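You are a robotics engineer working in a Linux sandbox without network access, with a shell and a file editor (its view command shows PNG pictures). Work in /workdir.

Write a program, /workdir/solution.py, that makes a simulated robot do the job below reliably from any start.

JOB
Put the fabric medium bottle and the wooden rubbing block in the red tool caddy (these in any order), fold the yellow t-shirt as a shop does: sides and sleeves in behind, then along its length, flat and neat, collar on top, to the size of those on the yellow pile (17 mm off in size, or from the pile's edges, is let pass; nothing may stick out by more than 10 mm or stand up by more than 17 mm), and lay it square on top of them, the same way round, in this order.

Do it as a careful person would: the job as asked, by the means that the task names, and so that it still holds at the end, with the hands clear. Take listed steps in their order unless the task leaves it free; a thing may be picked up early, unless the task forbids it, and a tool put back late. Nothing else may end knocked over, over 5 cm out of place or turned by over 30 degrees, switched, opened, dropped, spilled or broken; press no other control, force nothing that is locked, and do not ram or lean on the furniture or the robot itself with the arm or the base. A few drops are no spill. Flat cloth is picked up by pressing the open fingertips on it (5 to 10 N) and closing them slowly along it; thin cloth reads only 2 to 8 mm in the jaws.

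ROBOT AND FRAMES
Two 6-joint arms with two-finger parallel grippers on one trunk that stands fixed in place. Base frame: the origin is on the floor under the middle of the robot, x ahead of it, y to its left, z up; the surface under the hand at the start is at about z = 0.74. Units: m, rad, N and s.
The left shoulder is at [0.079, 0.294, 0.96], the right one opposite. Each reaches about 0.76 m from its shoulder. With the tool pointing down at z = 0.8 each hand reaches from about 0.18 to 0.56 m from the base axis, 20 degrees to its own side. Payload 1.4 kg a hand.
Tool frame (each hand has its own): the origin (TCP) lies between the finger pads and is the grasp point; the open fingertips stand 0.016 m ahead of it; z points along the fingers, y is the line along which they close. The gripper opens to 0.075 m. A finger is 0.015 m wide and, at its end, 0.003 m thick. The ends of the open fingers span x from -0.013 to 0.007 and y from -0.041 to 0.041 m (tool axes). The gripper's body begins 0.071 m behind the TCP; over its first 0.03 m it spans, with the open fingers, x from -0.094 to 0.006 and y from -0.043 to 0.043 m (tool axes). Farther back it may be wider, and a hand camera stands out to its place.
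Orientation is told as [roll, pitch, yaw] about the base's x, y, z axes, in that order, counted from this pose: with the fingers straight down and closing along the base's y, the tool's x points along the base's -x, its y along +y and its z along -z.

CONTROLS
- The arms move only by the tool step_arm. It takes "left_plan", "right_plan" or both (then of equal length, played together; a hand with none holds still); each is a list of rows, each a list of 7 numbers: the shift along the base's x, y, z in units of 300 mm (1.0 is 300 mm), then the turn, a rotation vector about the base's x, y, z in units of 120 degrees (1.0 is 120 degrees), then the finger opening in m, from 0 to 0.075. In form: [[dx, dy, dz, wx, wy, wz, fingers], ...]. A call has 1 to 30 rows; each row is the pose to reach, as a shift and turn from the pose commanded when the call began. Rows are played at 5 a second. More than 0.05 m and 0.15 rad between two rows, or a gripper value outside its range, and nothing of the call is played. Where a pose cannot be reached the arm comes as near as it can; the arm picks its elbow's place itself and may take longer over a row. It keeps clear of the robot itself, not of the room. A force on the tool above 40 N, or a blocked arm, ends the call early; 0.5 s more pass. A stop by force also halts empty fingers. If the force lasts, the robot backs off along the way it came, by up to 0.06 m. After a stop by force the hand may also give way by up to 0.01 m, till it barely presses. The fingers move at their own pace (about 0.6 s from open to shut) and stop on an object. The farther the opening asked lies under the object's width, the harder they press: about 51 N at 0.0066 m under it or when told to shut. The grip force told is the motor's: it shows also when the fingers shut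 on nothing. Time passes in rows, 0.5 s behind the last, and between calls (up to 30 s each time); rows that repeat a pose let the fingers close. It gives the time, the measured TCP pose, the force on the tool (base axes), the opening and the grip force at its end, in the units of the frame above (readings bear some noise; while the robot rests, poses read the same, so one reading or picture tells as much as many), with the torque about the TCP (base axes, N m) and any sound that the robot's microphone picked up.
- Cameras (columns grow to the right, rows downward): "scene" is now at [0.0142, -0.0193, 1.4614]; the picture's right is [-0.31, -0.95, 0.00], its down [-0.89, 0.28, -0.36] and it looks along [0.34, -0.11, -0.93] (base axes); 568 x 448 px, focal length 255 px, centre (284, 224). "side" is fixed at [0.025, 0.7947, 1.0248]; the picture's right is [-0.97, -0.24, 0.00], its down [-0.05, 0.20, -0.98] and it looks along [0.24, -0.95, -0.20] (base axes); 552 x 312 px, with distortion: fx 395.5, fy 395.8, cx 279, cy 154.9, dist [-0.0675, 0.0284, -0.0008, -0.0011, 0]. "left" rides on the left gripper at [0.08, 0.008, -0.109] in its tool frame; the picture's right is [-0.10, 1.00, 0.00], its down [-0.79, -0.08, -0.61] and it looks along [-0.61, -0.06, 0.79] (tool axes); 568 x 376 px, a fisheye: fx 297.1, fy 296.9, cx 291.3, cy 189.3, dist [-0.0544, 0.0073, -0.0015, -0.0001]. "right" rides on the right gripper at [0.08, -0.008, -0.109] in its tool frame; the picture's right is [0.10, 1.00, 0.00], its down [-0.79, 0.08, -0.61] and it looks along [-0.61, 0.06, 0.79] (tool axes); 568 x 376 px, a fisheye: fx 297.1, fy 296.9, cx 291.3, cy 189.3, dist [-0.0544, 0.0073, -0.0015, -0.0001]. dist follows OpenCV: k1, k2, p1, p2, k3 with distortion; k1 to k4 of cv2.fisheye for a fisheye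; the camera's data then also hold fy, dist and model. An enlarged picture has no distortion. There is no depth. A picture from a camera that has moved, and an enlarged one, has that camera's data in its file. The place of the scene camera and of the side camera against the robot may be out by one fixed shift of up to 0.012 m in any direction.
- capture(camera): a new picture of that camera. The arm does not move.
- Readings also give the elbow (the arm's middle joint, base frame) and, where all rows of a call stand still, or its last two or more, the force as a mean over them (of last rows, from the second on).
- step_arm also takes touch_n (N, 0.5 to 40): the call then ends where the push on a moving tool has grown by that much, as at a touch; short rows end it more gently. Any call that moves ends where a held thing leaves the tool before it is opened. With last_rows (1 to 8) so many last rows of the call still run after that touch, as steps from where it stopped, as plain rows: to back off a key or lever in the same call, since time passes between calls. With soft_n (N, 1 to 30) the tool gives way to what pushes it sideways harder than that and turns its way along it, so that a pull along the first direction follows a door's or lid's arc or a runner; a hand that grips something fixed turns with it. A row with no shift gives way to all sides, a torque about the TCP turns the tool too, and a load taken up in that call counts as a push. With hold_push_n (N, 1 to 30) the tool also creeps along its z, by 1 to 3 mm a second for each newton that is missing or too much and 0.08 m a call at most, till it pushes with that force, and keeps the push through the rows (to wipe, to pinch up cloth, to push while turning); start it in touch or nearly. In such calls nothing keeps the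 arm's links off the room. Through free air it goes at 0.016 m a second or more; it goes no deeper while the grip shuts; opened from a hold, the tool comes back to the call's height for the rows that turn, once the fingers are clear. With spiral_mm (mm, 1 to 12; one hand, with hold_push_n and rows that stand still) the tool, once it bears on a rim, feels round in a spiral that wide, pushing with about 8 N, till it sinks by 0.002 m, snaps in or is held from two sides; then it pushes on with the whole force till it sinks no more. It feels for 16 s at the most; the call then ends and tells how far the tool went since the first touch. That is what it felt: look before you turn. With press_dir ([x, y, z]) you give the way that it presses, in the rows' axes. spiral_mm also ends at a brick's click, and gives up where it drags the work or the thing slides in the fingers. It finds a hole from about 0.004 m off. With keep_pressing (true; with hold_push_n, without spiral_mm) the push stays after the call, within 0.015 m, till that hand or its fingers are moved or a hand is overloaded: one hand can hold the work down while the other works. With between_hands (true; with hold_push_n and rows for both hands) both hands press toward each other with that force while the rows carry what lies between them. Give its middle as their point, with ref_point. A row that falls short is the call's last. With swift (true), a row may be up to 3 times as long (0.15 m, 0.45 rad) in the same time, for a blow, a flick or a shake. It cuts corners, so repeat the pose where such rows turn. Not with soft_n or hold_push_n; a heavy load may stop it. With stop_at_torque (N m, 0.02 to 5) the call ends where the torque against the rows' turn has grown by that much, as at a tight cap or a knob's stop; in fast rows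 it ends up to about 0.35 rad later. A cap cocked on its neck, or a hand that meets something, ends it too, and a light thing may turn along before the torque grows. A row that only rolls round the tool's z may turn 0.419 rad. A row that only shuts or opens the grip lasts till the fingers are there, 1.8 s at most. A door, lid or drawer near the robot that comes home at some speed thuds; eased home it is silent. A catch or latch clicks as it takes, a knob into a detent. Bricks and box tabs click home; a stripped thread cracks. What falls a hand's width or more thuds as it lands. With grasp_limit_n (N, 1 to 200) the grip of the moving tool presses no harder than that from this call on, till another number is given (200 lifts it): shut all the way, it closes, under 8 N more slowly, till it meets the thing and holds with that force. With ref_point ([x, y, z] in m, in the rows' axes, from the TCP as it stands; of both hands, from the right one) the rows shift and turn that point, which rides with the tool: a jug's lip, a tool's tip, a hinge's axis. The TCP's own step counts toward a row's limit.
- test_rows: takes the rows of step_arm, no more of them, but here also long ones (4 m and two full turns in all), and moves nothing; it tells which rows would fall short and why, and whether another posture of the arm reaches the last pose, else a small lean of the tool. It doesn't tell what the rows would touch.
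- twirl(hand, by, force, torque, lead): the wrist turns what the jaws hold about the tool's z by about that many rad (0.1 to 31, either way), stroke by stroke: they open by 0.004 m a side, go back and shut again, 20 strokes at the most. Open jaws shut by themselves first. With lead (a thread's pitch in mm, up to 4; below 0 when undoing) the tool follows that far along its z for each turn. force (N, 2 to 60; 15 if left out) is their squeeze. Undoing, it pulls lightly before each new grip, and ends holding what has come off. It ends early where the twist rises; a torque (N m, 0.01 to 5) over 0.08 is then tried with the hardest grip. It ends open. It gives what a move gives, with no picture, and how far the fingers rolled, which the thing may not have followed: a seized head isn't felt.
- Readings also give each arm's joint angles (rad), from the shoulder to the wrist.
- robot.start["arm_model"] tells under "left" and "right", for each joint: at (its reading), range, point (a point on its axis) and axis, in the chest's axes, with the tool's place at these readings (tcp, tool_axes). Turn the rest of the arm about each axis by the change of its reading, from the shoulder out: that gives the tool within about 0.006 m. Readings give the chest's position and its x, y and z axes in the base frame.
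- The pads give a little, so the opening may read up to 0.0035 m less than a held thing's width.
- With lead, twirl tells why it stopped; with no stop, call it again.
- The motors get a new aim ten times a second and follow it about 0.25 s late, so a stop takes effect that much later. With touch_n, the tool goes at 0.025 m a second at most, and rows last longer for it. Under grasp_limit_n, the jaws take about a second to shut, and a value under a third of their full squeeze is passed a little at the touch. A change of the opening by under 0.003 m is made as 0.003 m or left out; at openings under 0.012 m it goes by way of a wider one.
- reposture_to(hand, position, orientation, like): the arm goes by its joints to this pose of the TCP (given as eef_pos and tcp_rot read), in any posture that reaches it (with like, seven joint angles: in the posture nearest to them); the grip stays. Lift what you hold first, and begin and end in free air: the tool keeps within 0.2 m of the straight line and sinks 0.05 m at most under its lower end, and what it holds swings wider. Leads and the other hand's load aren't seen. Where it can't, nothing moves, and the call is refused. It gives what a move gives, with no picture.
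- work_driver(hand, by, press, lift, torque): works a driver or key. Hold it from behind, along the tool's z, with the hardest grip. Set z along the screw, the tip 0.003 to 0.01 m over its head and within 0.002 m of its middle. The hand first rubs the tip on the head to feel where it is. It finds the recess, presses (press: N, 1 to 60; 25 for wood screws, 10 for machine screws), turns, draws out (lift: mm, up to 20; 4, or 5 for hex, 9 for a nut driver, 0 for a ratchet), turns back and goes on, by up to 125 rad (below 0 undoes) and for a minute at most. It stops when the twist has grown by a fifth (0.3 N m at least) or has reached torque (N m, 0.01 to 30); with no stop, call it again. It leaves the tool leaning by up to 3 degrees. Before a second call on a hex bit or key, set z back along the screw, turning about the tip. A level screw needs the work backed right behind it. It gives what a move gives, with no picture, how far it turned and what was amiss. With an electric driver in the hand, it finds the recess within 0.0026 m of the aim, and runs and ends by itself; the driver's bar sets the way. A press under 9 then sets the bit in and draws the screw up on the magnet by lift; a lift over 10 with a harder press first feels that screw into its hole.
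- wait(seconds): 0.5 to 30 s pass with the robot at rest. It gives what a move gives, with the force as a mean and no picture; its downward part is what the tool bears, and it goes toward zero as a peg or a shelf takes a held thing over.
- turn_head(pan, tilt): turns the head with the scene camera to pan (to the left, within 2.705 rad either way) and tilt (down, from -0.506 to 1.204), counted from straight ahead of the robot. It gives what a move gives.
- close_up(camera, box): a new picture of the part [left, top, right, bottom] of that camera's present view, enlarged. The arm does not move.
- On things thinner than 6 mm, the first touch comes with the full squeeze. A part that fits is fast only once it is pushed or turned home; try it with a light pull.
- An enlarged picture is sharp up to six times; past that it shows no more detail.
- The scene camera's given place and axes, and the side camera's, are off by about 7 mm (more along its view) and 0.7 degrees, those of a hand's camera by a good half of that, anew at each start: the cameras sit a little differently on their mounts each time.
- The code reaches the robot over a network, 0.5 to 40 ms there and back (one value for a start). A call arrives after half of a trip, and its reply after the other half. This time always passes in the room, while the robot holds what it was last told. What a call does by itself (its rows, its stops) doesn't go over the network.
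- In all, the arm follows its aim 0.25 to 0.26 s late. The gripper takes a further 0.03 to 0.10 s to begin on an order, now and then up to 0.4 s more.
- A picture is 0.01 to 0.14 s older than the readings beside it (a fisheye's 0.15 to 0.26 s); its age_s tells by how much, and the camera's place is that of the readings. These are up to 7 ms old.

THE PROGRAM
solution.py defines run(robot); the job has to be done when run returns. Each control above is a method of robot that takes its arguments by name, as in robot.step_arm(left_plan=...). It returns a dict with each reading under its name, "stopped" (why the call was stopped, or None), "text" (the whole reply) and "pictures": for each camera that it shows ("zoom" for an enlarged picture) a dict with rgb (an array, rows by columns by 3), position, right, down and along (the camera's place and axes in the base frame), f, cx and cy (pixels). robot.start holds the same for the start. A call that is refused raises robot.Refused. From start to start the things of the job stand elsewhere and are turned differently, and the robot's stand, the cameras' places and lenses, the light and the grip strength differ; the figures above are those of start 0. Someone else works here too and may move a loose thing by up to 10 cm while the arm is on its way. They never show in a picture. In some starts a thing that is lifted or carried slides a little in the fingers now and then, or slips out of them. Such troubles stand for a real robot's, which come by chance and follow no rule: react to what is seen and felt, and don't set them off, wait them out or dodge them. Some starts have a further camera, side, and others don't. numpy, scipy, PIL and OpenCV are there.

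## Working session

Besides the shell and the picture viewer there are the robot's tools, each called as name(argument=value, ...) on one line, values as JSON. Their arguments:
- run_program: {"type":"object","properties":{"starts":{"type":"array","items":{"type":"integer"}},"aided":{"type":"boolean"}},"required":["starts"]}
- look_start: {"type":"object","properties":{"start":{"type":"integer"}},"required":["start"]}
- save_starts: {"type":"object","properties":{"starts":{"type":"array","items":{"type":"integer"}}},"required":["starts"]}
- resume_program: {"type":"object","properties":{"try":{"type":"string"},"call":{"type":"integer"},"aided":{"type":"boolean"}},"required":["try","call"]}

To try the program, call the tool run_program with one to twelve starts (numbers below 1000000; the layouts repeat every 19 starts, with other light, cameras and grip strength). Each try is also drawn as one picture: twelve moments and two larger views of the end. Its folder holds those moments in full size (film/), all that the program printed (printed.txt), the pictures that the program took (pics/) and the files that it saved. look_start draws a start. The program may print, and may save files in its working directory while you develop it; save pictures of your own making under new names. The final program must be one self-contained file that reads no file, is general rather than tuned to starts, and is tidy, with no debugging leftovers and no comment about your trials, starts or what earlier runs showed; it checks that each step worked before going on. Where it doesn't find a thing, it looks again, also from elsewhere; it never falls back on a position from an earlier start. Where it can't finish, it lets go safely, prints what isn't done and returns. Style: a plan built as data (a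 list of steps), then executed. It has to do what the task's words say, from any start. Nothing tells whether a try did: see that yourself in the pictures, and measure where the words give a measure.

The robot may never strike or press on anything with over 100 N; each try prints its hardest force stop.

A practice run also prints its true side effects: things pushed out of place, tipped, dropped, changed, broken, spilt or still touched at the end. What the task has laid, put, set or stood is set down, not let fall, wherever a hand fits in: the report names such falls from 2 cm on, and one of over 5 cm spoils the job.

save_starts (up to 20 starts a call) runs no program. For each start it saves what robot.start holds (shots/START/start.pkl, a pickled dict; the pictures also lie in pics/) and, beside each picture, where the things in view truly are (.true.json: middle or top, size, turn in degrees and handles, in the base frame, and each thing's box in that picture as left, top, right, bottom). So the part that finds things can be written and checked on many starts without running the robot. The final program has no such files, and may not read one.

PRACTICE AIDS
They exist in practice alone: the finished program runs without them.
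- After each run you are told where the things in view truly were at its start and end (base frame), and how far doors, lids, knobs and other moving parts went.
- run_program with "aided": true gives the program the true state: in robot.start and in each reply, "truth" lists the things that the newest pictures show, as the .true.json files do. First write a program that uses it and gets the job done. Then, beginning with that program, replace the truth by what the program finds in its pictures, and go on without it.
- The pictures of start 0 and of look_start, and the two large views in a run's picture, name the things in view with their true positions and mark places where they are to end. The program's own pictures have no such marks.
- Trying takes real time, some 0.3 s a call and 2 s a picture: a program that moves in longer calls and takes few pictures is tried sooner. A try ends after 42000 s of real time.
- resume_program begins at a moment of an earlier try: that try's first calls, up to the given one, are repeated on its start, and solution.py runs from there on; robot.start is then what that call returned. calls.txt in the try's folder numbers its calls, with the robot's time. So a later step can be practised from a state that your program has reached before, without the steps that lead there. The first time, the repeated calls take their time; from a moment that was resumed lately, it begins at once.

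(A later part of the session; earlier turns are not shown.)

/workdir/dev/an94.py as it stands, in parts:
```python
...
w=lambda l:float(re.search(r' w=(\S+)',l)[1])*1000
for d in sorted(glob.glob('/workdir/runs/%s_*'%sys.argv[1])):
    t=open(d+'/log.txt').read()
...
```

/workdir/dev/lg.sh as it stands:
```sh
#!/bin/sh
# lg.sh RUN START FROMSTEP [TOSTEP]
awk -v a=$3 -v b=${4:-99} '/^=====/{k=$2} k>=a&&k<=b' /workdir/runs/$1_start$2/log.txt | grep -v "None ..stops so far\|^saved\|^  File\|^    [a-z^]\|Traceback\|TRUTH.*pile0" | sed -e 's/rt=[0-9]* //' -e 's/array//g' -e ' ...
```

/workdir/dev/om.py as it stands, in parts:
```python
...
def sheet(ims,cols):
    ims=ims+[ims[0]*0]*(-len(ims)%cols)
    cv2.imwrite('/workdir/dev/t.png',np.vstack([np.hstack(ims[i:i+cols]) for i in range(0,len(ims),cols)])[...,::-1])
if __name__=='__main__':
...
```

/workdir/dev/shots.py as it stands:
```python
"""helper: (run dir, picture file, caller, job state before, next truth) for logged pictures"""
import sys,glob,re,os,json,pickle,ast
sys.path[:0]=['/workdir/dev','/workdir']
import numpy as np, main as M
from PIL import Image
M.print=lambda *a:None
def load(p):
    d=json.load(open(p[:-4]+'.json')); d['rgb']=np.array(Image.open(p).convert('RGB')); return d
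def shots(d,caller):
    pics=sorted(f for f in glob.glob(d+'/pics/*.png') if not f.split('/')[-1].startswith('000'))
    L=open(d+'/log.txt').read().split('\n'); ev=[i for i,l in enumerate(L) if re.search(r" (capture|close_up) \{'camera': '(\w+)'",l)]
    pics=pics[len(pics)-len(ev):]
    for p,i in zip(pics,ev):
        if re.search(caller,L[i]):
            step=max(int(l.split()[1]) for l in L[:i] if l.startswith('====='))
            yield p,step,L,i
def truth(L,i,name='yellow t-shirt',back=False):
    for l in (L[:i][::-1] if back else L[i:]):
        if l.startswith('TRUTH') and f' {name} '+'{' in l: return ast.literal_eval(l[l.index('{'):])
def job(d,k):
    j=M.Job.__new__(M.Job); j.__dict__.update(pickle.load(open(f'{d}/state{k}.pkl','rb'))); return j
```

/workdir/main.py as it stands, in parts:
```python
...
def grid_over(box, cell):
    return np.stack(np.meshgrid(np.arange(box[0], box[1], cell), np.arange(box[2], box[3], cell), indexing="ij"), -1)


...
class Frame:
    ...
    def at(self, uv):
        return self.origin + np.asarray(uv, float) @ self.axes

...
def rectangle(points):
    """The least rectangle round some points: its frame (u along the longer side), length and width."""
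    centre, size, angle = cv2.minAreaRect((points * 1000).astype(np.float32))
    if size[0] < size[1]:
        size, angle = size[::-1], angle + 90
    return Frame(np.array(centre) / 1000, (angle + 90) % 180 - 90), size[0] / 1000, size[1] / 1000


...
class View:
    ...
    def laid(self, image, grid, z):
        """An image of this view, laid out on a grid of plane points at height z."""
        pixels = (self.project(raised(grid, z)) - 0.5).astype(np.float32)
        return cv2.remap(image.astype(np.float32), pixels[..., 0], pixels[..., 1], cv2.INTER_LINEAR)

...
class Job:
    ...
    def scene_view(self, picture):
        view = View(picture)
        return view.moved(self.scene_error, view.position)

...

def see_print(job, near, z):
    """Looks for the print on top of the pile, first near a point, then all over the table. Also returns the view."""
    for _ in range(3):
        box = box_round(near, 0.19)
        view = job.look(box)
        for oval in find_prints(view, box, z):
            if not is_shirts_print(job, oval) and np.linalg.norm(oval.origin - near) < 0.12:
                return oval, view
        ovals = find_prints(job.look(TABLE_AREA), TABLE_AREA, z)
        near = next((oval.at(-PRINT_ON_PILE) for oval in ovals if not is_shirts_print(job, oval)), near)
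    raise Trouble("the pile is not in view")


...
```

```bash
cd /workdir; W=200 dev/lg.sh 038 9 1 2 | grep -v "reposture\|close_up\|HOOK\|wait\|TRUTH\|capture\|register" | sed 's/rt=[0-9]* //; s/t=[0-9.]* //' | cut -c1-170; grep -c . runs/038_start9/log.txt
```

```text
===== 1 put the bottle in the caddy
 > find_caddy Frame(origin=([0.499 , 0.1897]), angle=0.0)
 > look_for Frame(origin=([0.4368, 0.0395]), angle=0.0)
#20 move<hover_over n=13 L p=[0.4468 0.0399 0.8726] e=[7 2 3] lean=[-24 5 -2] F=[-9.2, 5.5, -1.3] w=0.075 g=0.1
 > hover_over Frame(origin=([0.4398, 0.0378]), angle=0.0)
#23 move<pick_up n=1 L p=[0.4477 0.0375 0.8744] e=[5 1 4] lean=[-24 3 -3] F=[-10.7, 6.6, -1.6] w=0.075 g=0.1
#25 move<pick_up n=1 L p=[0.4402 0.0374 0.8628] e=[-2 1 5] lean=[-25 1 -1] F=[0.0, 1.9, 1.8] w=0.075 g=0.1
#26 pick_up<put_in_caddy n=10 L p=[0.4404 0.0364 0.7687] e=[-2 0 4] lean=[-25 2 -1] F=[-0.5, 1.2, 3.3] w=0.075 g=0.1
#27 grip<pick_up n=1 L p=[0.4409 0.0374 0.7677] e=[-2 1 3] lean=[-25 2 0] F=[-4.8, 4.1, 0.2] w=0.038 g=33.6
#29 move<pick_up n=3 L p=[0.4446 0.0375 0.8474] e=[ 2 1 -3] lean=[-24 2 0] F=[-3.2, 1.9, -2.7] w=0.0378 g=31.8
#31 move<set_in_caddy n=3 L p=[0.4508 0.0386 0.854 ] e=[ 2 -1 0] lean=[-12 3 -1] F=[-4.6, 1.4, -1.1] w=0.0378 g=31.7
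 > find_caddy Frame(origin=([0.5006, 0.2119]), angle=1.9091522693634033)
#34 move<set_in_caddy n=6 L p=[0.4492 0.1968 0.8516] e=[-3 0 -2] lean=[-9 -1 0] F=[8.7, -2.9, -1.9] w=0.0378 g=31.5
#35 settle<set_in_caddy n=1 L p=[0.4546 0.1977 0.8542] e=[ 1 0 -1] lean=[-9 0 0] F=[-2.5, 0.8, -3.2] w=0.0378 g=31.5
#36 set_in_caddy<put_in_caddy n=12 L p=[0.4526 0.1994 0.8007] e=[0 0 0] lean=[-9 0 0] F=[-7.2, 2.2, -0.2] w=0.0378 g=31.3
 ! stopped in row 9 (left hand): the force on the tool changed by as much as was asked; the commanded pose now lies on the row's line, as far along as the tool got 
#37 set_in_caddy<put_in_caddy n=3 L p=[0.4744 0.1891 0.8545] e=[2 0 0] lean=[-10 1 0] F=[-10.0, 3.6, -2.8] w=0.0378 g=31.9
#38 set_in_caddy<put_in_caddy n=12 L p=[0.4724 0.1885 0.8013] e=[0 0 0] lean=[-10 0 0] F=[-8.6, 3.0, -0.6] w=0.0378 g=31.0
 ! stopped in row 9 (left hand): the force on the tool changed by as much as was asked; the commanded pose now lies on the row's line, as far along as the tool got 
#39 set_in_caddy<put_in_caddy n=3 L p=[0.4989 0.1801 0.8546] e=[ 7 -1 1] lean=[-10 1 0] F=[-8.2, 2.2, -0.2] w=0.0378 g=31.8
#40 set_down_and_clear<put_in_caddy n=12 L p=[0.4916 0.1817 0.8274] e=[0 0 0] lean=[-10 0 0] F=[-1.1, 0.3, -3.4] w=0.0378 g=31.7
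 ! stopped in row 5 (left hand): the force on the tool changed by as much as was asked; the commanded pose now lies on the row's line, as far along as the tool got 
#41 grip<set_down_and_clear n=1 L p=[0.4931 0.181 0.829 ] e=[ 1 -1 2] lean=[-10 0 0] F=[-5.9, 3.3, -2.0] w=0.056 g=0.0
#43 move<park n=13 L p=[0.3779 0.4195 1.1165] e=[-2 0 -4] lean=[16 59 -1] F=[3.1, 1.0, 4.0] w=0.0448 g=0.1
 > find_caddy Frame(origin=([0.499 , 0.1897]), angle=0.0)
 > look_for Frame(origin=([0.4974, 0.1763]), angle=0.0)
errors {'left': ([ 4.9, 0.2, 4.4, -0.4, -0.1, 0.2, 1.6, 0.1, 4.3]), 'right': ([-10.1, -9.7, 0.3, 0.3, -0.1, -0.2, -2.3, 0.1, -1.3])}
===== 2 put the block in the caddy
 > find_caddy Frame(origin=([0.499 , 0.1897]), angle=0.0)
 > look_for Frame(origin=([0.5265, 0.0373]), angle=-4.763641357421875)
#48 move<hover_over n=12 L p=[0.5391 0.0366 0.83 ] e=[5 0 5] lean=[-5 22 -3] F=[-8.2, 4.3, -1.3] w=0.064 g=0.1
 > hover_over Frame(origin=([0.5245, 0.0368]), angle=-5.710594177246094)
#51 move<pick_up n=1 L p=[0.5316 0.0326 0.8314] e=[-1 -3 3] lean=[-6 20 -1] F=[-8.1, 6.3, -0.7] w=0.064 g=0.1
#53 move<pick_up n=2 L p=[0.5318 0.0349 0.7961] e=[ 0 -1 2] lean=[-6 18 0] F=[-10.2, 5.2, 0.0] w=0.064 g=0.0
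#54 pick_up<put_in_caddy n=5 L p=[0.5317 0.0377 0.7534] e=[0 2 4] lean=[-6 18 0] F=[-7.1, 4.1, 5.3] w=0.0638 g=0.1
#55 grip<pick_up n=1 L p=[0.5323 0.0335 0.7525] e=[ 0 -3 3] lean=[-6 18 -1] F=[-1.2, 0.2, 4.2] w=0.0416 g=35.5
#57 move<pick_up n=3 L p=[0.5349 0.0321 0.8281] e=[ 3 -4 -4] lean=[-6 20 -1] F=[1.8, -1.0, -3.3] w=0.0416 g=34.3
#59 move<set_in_caddy n=3 L p=[0.4467 0.039 0.8348] e=[-2 -1 -1] lean=[11 17 1] F=[7.7, -5.9, -2.0] w=0.0416 g=34.9
 > find_caddy Frame(origin=([0.5197, 0.2087]), angle=2.2025983333587646)
#62 move<set_in_caddy n=8 L p=[0.5375 0.1889 0.8325] e=[-1 1 -3] lean=[13 17 1] F=[9.6, -3.7, -1.1] w=0.0416 g=34.7
#63 set_in_caddy<put_in_caddy n=12 L p=[0.5382 0.1898 0.7563] e=[0 0 0] lean=[13 18 0] F=[-7.9, 1.9, 0.5] w=0.0416 g=34.8
 ! stopped in row 12 (left hand): the force on the tool changed by as much as was asked; the commanded pose now lies on the row's line, as far along as the tool got 
#64 grip<set_down_and_clear n=1 L p=[0.5379 0.189 0.7566] e=[ 0 -1 0] lean=[12 18 0] F=[-0.2, -0.7, 1.4] w=0.0556 g=0.0
#66 move<park n=12 L p=[0.3774 0.4206 1.1174] e=[-3 1 -3] lean=[16 59 0] F=[0.2, -1.4, -0.4] w=0.0444 g=0.1
 > find_caddy Frame(origin=([0.499 , 0.1907]), angle=0.0)
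 > look_for Frame(origin=([0.5306, 0.1849]), angle=9.462321281433105)
errors {'left': ([ 2.2, -4.2, 5.2, 0.2, -0.2, -0.1, 0.3, -0.1, 4.6]), 'right': ([-10.1, -9.7, 0.3, 0.3, -0.1, -0.2, -2.3, 0.1, -1.3])}
535
```

```bash
cd /workdir; for v in 035 036 037 038; do echo "== $v"; grep -A1 -h "^ZIGZAG" dev/src_$v/f_fold.py; grep -h "^TURNING\|^TAUT\|^HEM_POINT\|^RISING\|^TUCKING\|^NEAREST_FOLD\|^CLIMBING\|^LANDING\|^FOLD_PINCH\|^FOLD_FROM" dev/src_$v/f_fold.py; done; grep -h "set_in_caddy<put_in_caddy n=1[0-9]" runs/03[1-8]_*/log.txt | sed -E 's/.*p=\[ *\S+ +\S+ +([0-9.]+).*w=(\S+).*/\1 \2/' | awk '{printf "%s%.0f ", ($2>0.04?"k":"b"), $1*1000}'
```

```text
== 035
ZIGZAG = [(-0.06, 0.355)] * 4 + [(0.025, 0.316), (0.158, 0.236), (0.235, 0.172),
                                 (0.196, 0.172), (0.1, 0.055), (0.06, 0.026), (RIDGE, 0.012)]
HEM_POINT, SHOULDER_POINT, SIDE_POINT = np.array([(0.028, 0.092), (0.392, 0.092), (0.13, 0.135)])
TAUT = 0.012
FOLD_FROM_COLLAR, PINCH_ASIDE = 0.222, 0.055
TUCKING = [(0.005, 0.035), (0.06, 0.115), (0.135, 0.162), (0.06, 0.152), (-0.1, 0.15), (-0.135, 0.1), (-0.15, 0.06)]
FOLD_PINCH = 0.026
== 036
ZIGZAG = [(-0.06, 0.355)] * 4 + [(0.025, 0.316), (0.158, 0.236), (0.235, 0.172),
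                                 (0.196, 0.172), (0.1, 0.055), (0.06, 0.026), (RIDGE, 0.012)]
HEM_POINT, SHOULDER_POINT, SIDE_POINT = np.array([(0.028, 0.092), (0.392, 0.092), (0.13, 0.135)])
TAUT = 0.012
TURNING, TRAILING = {"left": 0.008, "right": 0.024}, {"left": -30, "right": 0}
FOLD_FROM_COLLAR, PINCH_ASIDE = 0.225, 0.06
RISING = [(-0.03, 0.065), (0.0, 0.1)]
TUCKING = [(0.075, 0.1), (0.037, 0.06), (0.012, 0.03), (0.0, 0.018)]
FOLD_PINCH, FOLD_OVERRUN = 0.026, 0.02
== 037
ZIGZAG = [(-0.044, 0.361)] * 4 + [(0.041, 0.322), (0.174, 0.242), (0.251, 0.178),
                                  (0.212, 0.178), (0.106, 0.058), (0.06, 0.026), (RIDGE, 0.012)]
HEM_POINT, SHOULDER_POINT, SIDE_POINT = np.array([(0.028, 0.098), (0.392, 0.098), (0.13, 0.135)])
TAUT = 0.012
TURNING, TRAILING = {"left": 0.0, "right": 0.016}, {"left": -30, "right": 0}
FOLD_FROM_COLLAR, PINCH_ASIDE = 0.225, 0.06
RISING = [(-0.03, 0.085), (0.0, 0.14)]
TUCKING = [(0.11, 0.14), (0.055, 0.085), (0.02, 0.04), (0.0, 0.018)]
FOLD_PINCH, FOLD_OVERRUN = 0.026, 0.025
== 038
ZIGZAG = [(-0.044, 0.361)] * 4 + [(0.041, 0.322), (0.174, 0.242), (0.251, 0.178),
                                  (0.212, 0.178), (0.106, 0.058), (0.06, 0.026), (RIDGE, 0.012)]
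HEM_POINT, SHOULDER_POINT, SIDE_POINT = np.array([(0.028, 0.098), (0.392, 0.098), (0.13, 0.135)])
TAUT = 0.012
TURNING, TRAILING = {"left": 0.0, "right": 0.016}, {"left": -30, "right": 0}
FOLD_FROM_COLLAR, PINCH_ASIDE = 0.225, 0.06
RISING = [(-0.03, 0.07), (0.0, 0.11)]
TUCKING = [(0.085, 0.11), (0.042, 0.066), (0.014, 0.032), (0.0, 0.018)]
NEAREST_FOLD, FOLD_TRAVEL, FOLD_ADVANCE = 0.262, 0.275, (0.03, 0.08)
FOLD_PINCH, FOLD_OVERRUN = 0.026, 0.03
CLIMBING = [(0.19, 0.078, 15), (0.145, 0.078, 15), (0.1, 0.075, 15), (0.055, 0.058, 5)]
LANDING = [(0.022, 0.035, 0), (0.0, 0.016, 0)]
b772 k788 k752 b773 k751 b775 k806 k771 b771 k752 b775 k764 b774 k830 k762 b772 k754 b769 k751 b771 k752 b775 k757 b774 k756 b776 k758 b772 k758 b770 k748 b772 k752 b775 k758 b775 k759 b773 b772 k752 b773 k754 b772 k753 b774 k756 b780 k832 k758 b770 k759 b773 k749 b771 k755 b772 k756 b773 k759 b772 k754 b774 k757 b773 k758 b771 k760 b771 k755 b774 k761 b770 k756 b801 b801 k756 
```

```bash
cd /workdir; cat > dev/an95.py <<'E'
from shots import *
from main import *
from builtins import print
import cv2
out=[]
for rs in sys.argv[1:]:
    d='/workdir/runs/'+rs; j=job(d,9); best=None
    for p,step,L,i in shots(d,"'scene'"):
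        if step==10 and 'see_print' in L[i] or step==9 and L[i-3:i] and any('HOOK done' in l for l in L[i-4:i]): best=(p,L,i); break
    if not best: continue
    p,L,i=best; view=j.scene_view(load(p)); rgb=load(p)['rgb']
    grid=j.pile.at(grid_over((-.15,.15,-.14,.14),.0007))
    im=np.dstack([view.laid(rgb[...,c],grid,.792) for c in range(3)]).astype(np.uint8)
    for a,b,col in((.1145,.0945,(255,255,255)),):
        cv2.rectangle(im,(int((.14-b)/.0007),int((.15-a)/.0007)),(int((.14+b)/.0007),int((.15+a)/.0007)),col,1)
    im=np.ascontiguousarray(im[::-1,::-1]); cv2.putText(im,rs,(4,14),0,.5,(255,255,255)); out.append(im)
n=5; out+=[out[0]*0]*(-len(out)%n)
Image.fromarray(np.vstack([np.hstack(out[k:k+n]) for k in range(0,len(out),n)])).save('/workdir/dev/t.png')
E
cd dev; python3 an95.py 036_start10 036_start28 036_start40 036_start7 037_start12 037_start40 037_start9 038_start12 038_start9 038_start40
```

```text
(no output)
```

View /workdir/dev/t.png

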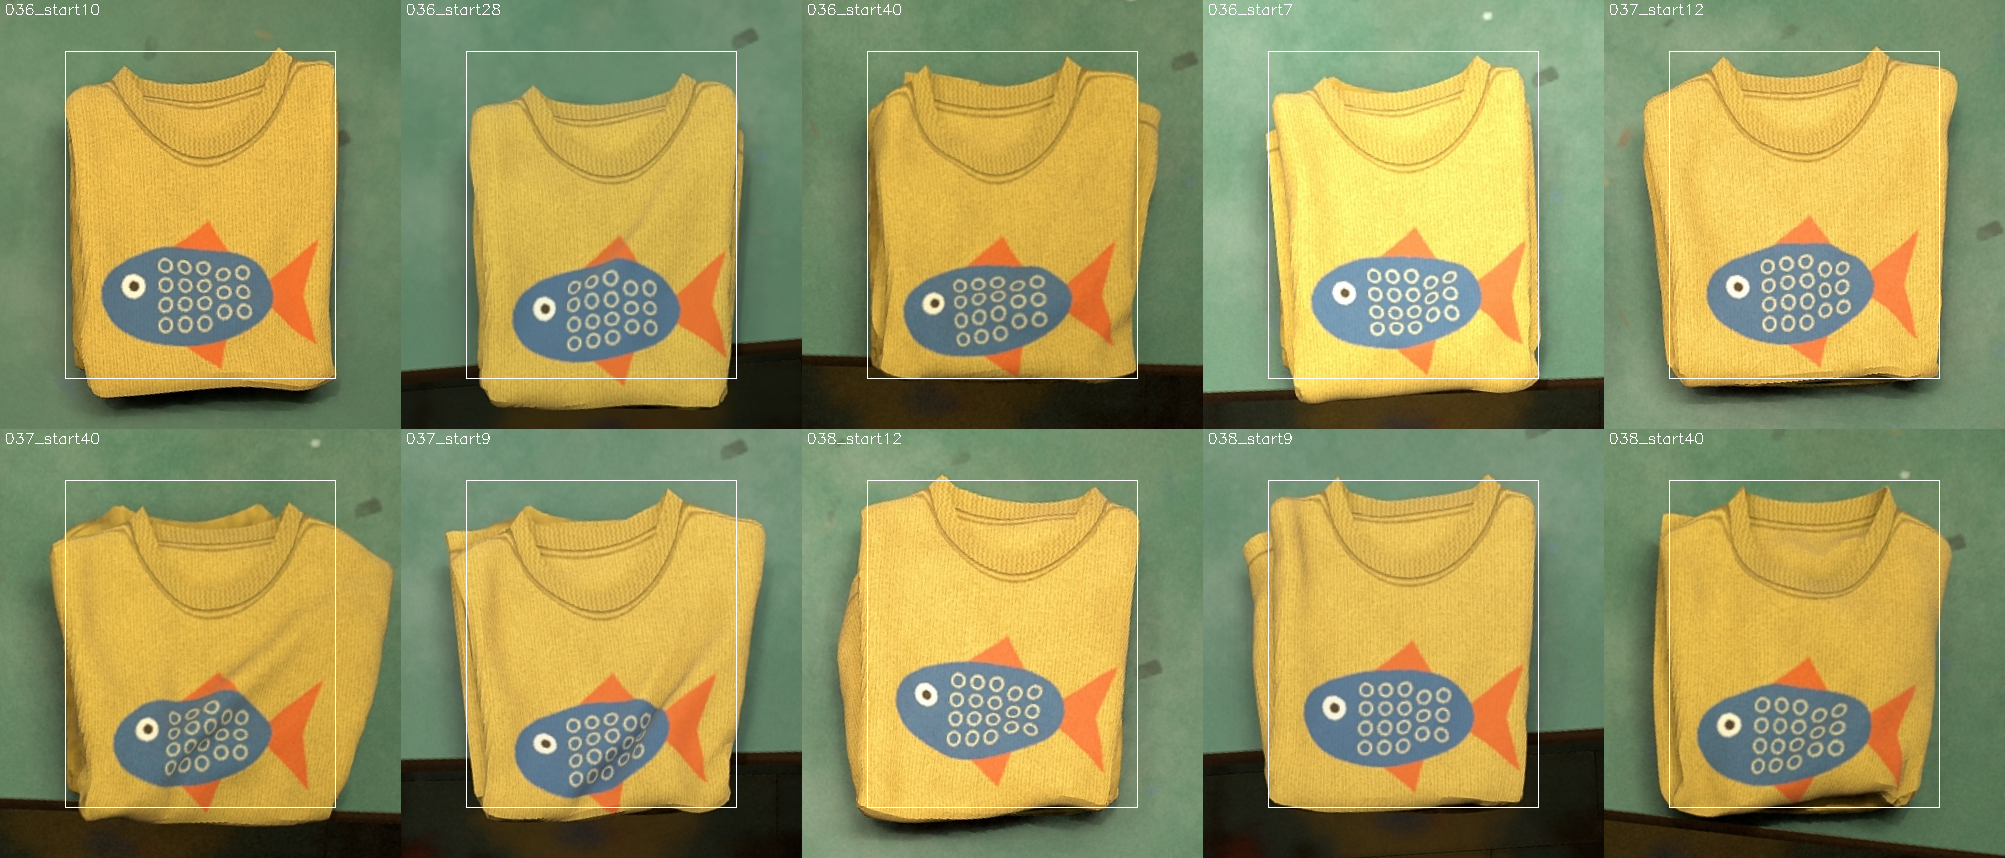

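```bash
cd /workdir; for s in 4 12; do W=200 dev/lg.sh 038 $s 7 7 | grep "press_along\|measure_p\|  !" | sed 's/rt=[0-9]* //; s/t=[0-9.]* //; s/ w=.*//; s/<slide//; s/touch_down<press_along/T/' | awk '/ T n/{a[$4]=$0; next} {for(k in a){print a[k]}; delete a; print}' | cut -c1-130 | head -42; done
```

```text
 > measure_packet (Frame(origin=([ 0.5232, -0.1593]), angle=-8.693948999746638), np.float64(0.2384))
#156 T n=3 R p=[ 0.3691 -0.1835 0.7522] e=[2 3 6] lean=[78 36 1] F=[-1.0, -0.5, 8.2]
#155 T n=3 L p=[ 0.3844 -0.0896 0.7553] e=[ 2 -2 6] lean=[-98 39 3] F=[-1.3, 1.3, 8.3]
#157 press_along n=3 L p=[ 0.4246 -0.0862 0.7558] e=[ 2 -8 6] lean=[-98 40 3] F=[-5.9, 3.5, 6.6]
#157 press_along n=3 R p=[ 0.4106 -0.1764 0.753 ] e=[2 5 6] lean=[78 37 1] F=[-4.8, 0.9, 5.4]
#158 press_along n=3 L p=[ 0.4652 -0.075 0.7553] e=[ 3 -10 6] lean=[-98 40 3] F=[-7.9, 2.4, 6.3]
#158 press_along n=3 R p=[ 0.4516 -0.1705 0.7519] e=[1 6 6] lean=[78 38 1] F=[-6.5, 0.6, 7.3]
#159 press_along n=3 L p=[ 0.5041 -0.067 0.7549] e=[ 4 -11 6] lean=[-98 41 4] F=[-8.5, 3.1, 7.2]
#159 press_along n=3 R p=[ 0.4945 -0.1643 0.7522] e=[2 7 6] lean=[78 38 1] F=[-6.6, 0.9, 7.3]
#160 press_along n=3 L p=[ 0.5369 -0.058 0.7536] e=[ -3 -10 6] lean=[-98 43 8] F=[2.6, -2.1, 8.7]
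#160 press_along n=3 R p=[ 0.5376 -0.1607 0.7499] e=[4 4 6] lean=[78 37 1] F=[-7.8, -0.9, 4.3]
#161 press_along n=3 L p=[ 0.5817 -0.0538 0.7549] e=[ -4 -11 6] lean=[-98 41 17] F=[-10.3, 4.5, 8.6]
#161 press_along n=3 R p=[ 0.5804 -0.1505 0.7501] e=[7 4 6] lean=[78 38 0] F=[-8.4, -0.8, 6.1]
#162 press_along n=4 L p=[ 0.5836 -0.055 0.7806] e=[ 2 -1 -8] lean=[-98 39 18] F=[0.9, -0.6, -3.1]
#162 press_along n=4 R p=[ 0.5845 -0.1485 0.7789] e=[ 4 2 -5] lean=[78 37 0] F=[0.9, -0.9, -4.0]
 > measure_packet (Frame(origin=([ 0.7236, -0.1302]), angle=-9.402765732781734), np.float64(0.2425))
#176 T n=3 R p=[ 0.5656 -0.1535 0.7504] e=[-2 2 6] lean=[78 37 2] F=[-4.4, -1.1, 7.5]
#175 T n=3 L p=[ 0.5852 -0.0602 0.7554] e=[ 1 -4 6] lean=[-92 43 15] F=[-1.3, 2.1, 7.5]
#177 press_along n=1 L p=[ 0.5888 -0.0577 0.7562] e=[ 3 -8 6] lean=[-97 44 18] F=[0.4, -1.1, 5.6]
#177 press_along n=1 R p=[ 0.5792 -0.1505 0.7504] e=[-1 3 6] lean=[78 37 2] F=[-9.8, -1.7, 7.1]
#178 press_along n=1 L p=[ 0.5889 -0.0573 0.7559] e=[ 5 -11 6] lean=[-98 45 19] F=[6.7, -5.4, 4.4]
#178 press_along n=1 R p=[ 0.5793 -0.1519 0.7504] e=[0 4 6] lean=[78 37 2] F=[-3.6, -0.2, 7.2]
#179 press_along n=4 L p=[ 0.5908 -0.0597 0.7824] e=[ 2 -2 -8] lean=[-98 43 18] F=[5.4, -2.1, -3.1]
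#179 press_along n=4 R p=[ 0.5801 -0.1519 0.7789] e=[ 1 0 -6] lean=[78 36 2] F=[0.8, 0.0, -3.6]
 > measure_packet (Frame(origin=([ 0.7358, -0.1405]), angle=-11.615851980577899), np.float64(0.2434))
#193 T n=3 R p=[ 0.5803 -0.1576 0.7485] e=[1 2 6] lean=[78 37 2] F=[-6.2, -0.3, 8.2]
#192 T n=3 L p=[ 0.6019 -0.0649 0.7561] e=[ 3 -4 6] lean=[-92 41 22] F=[-3.5, 2.8, 8.5]
#194 press_along n=1 L p=[ 0.5999 -0.0569 0.7568] e=[14 -7 6] lean=[-91 44 19] F=[1.1, -1.6, 2.6]
#194 press_along n=1 R p=[ 0.5829 -0.1535 0.7487] e=[2 0 6] lean=[78 37 1] F=[-9.4, -2.7, 8.3]
#195 press_along n=1 L p=[ 0.5906 -0.0553 0.7562] e=[15 -9 6] lean=[-92 44 19] F=[7.5, -4.6, 2.3]
#195 press_along n=1 R p=[ 0.5832 -0.152 0.7488] e=[3 0 6] lean=[78 37 1] F=[2.6, -2.6, 8.3]
#196 press_along n=5 L p=[ 0.5918 -0.0566 0.7804] e=[ 1 -1 -10] lean=[-92 42 16] F=[0.6, -0.1, -4.0]
#196 press_along n=5 R p=[ 0.5858 -0.1514 0.7779] e=[ 3 1 -5] lean=[78 37 1] F=[1.1, -0.3, -3.8]
 > measure_packet (Frame(origin=([ 0.7427, -0.1427]), angle=-12.732009982479285), np.float64(0.2453))
 > measure_packet (Frame(origin=([ 0.4669, -0.1473]), angle=-4.291310355932368), np.float64(0.2385))
#162 T n=3 R p=[ 0.3107 -0.185 0.7569] e=[-3 1 6] lean=[78 36 -1] F=[-1.2, -0.7, 9.5]
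#162 T n=3 L p=[ 0.3231 -0.089 0.7547] e=[ 2 -3 6] lean=[-98 36 1] F=[-1.0, 1.2, 8.3]
#163 press_along n=3 L p=[ 0.3656 -0.0902 0.7556] e=[ 1 -9 6] lean=[-98 36 0] F=[-5.2, 3.1, 6.0]
#163 press_along n=3 R p=[ 0.356 -0.1813 0.7574] e=[-1 3 6] lean=[78 37 -2] F=[-4.9, 0.7, 6.6]
#164 press_along n=3 L p=[ 0.4094 -0.0815 0.7548] e=[ 0 -11 6] lean=[-98 36 0] F=[-6.3, 2.7, 6.0]
#164 press_along n=3 R p=[ 0.3978 -0.179 0.7568] e=[-1 5 6] lean=[78 37 -1] F=[-4.5, -0.3, 8.3]
#165 press_along n=3 L p=[ 0.4528 -0.0766 0.7547] e=[ 0 -10 6] lean=[-98 40 0] F=[-7.3, 3.4, 7.9]
#165 press_along n=3 R p=[ 0.4424 -0.1764 0.7569] e=[-1 5 6] lean=[78 38 -1] F=[-5.5, 0.7, 7.3]
#166 press_along n=3 L p=[ 0.4982 -0.0746 0.7552] e=[ 1 -11 6] lean=[-98 41 1] F=[-8.8, 3.6, 8.1]
#166 press_along n=3 R p=[ 0.4868 -0.1733 0.7572] e=[0 5 6] lean=[78 38 -2] F=[-6.5, 0.6, 7.6]
#167 press_along n=3 L p=[ 0.5335 -0.069 0.755 ] e=[ -5 -10 6] lean=[-98 43 5] F=[-9.3, 3.3, 9.3]
#167 press_along n=3 R p=[ 0.5289 -0.1703 0.7571] e=[0 5 6] lean=[78 38 -1] F=[-7.6, 0.2, 8.1]
#168 press_along n=3 L p=[ 0.5857 -0.0673 0.758 ] e=[ -3 -11 6] lean=[-98 47 15] F=[-10.9, 4.4, 8.2]
#168 press_along n=3 R p=[ 0.5752 -0.166 0.7581] e=[2 6 6] lean=[78 38 -2] F=[-9.9, -0.1, 6.5]
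#169 press_along n=4 L p=[ 0.5881 -0.0709 0.7828] e=[ 2 -4 -9] lean=[-98 45 16] F=[0.2, 0.1, -3.9]
#169 press_along n=4 R p=[ 0.5749 -0.1647 0.7882] e=[ 0 1 -4] lean=[78 37 -2] F=[2.0, -0.5, -2.4]
 > measure_packet (Frame(origin=([ 0.7285, -0.1211]), angle=0.7181566876914625), np.float64(0.2351))
```

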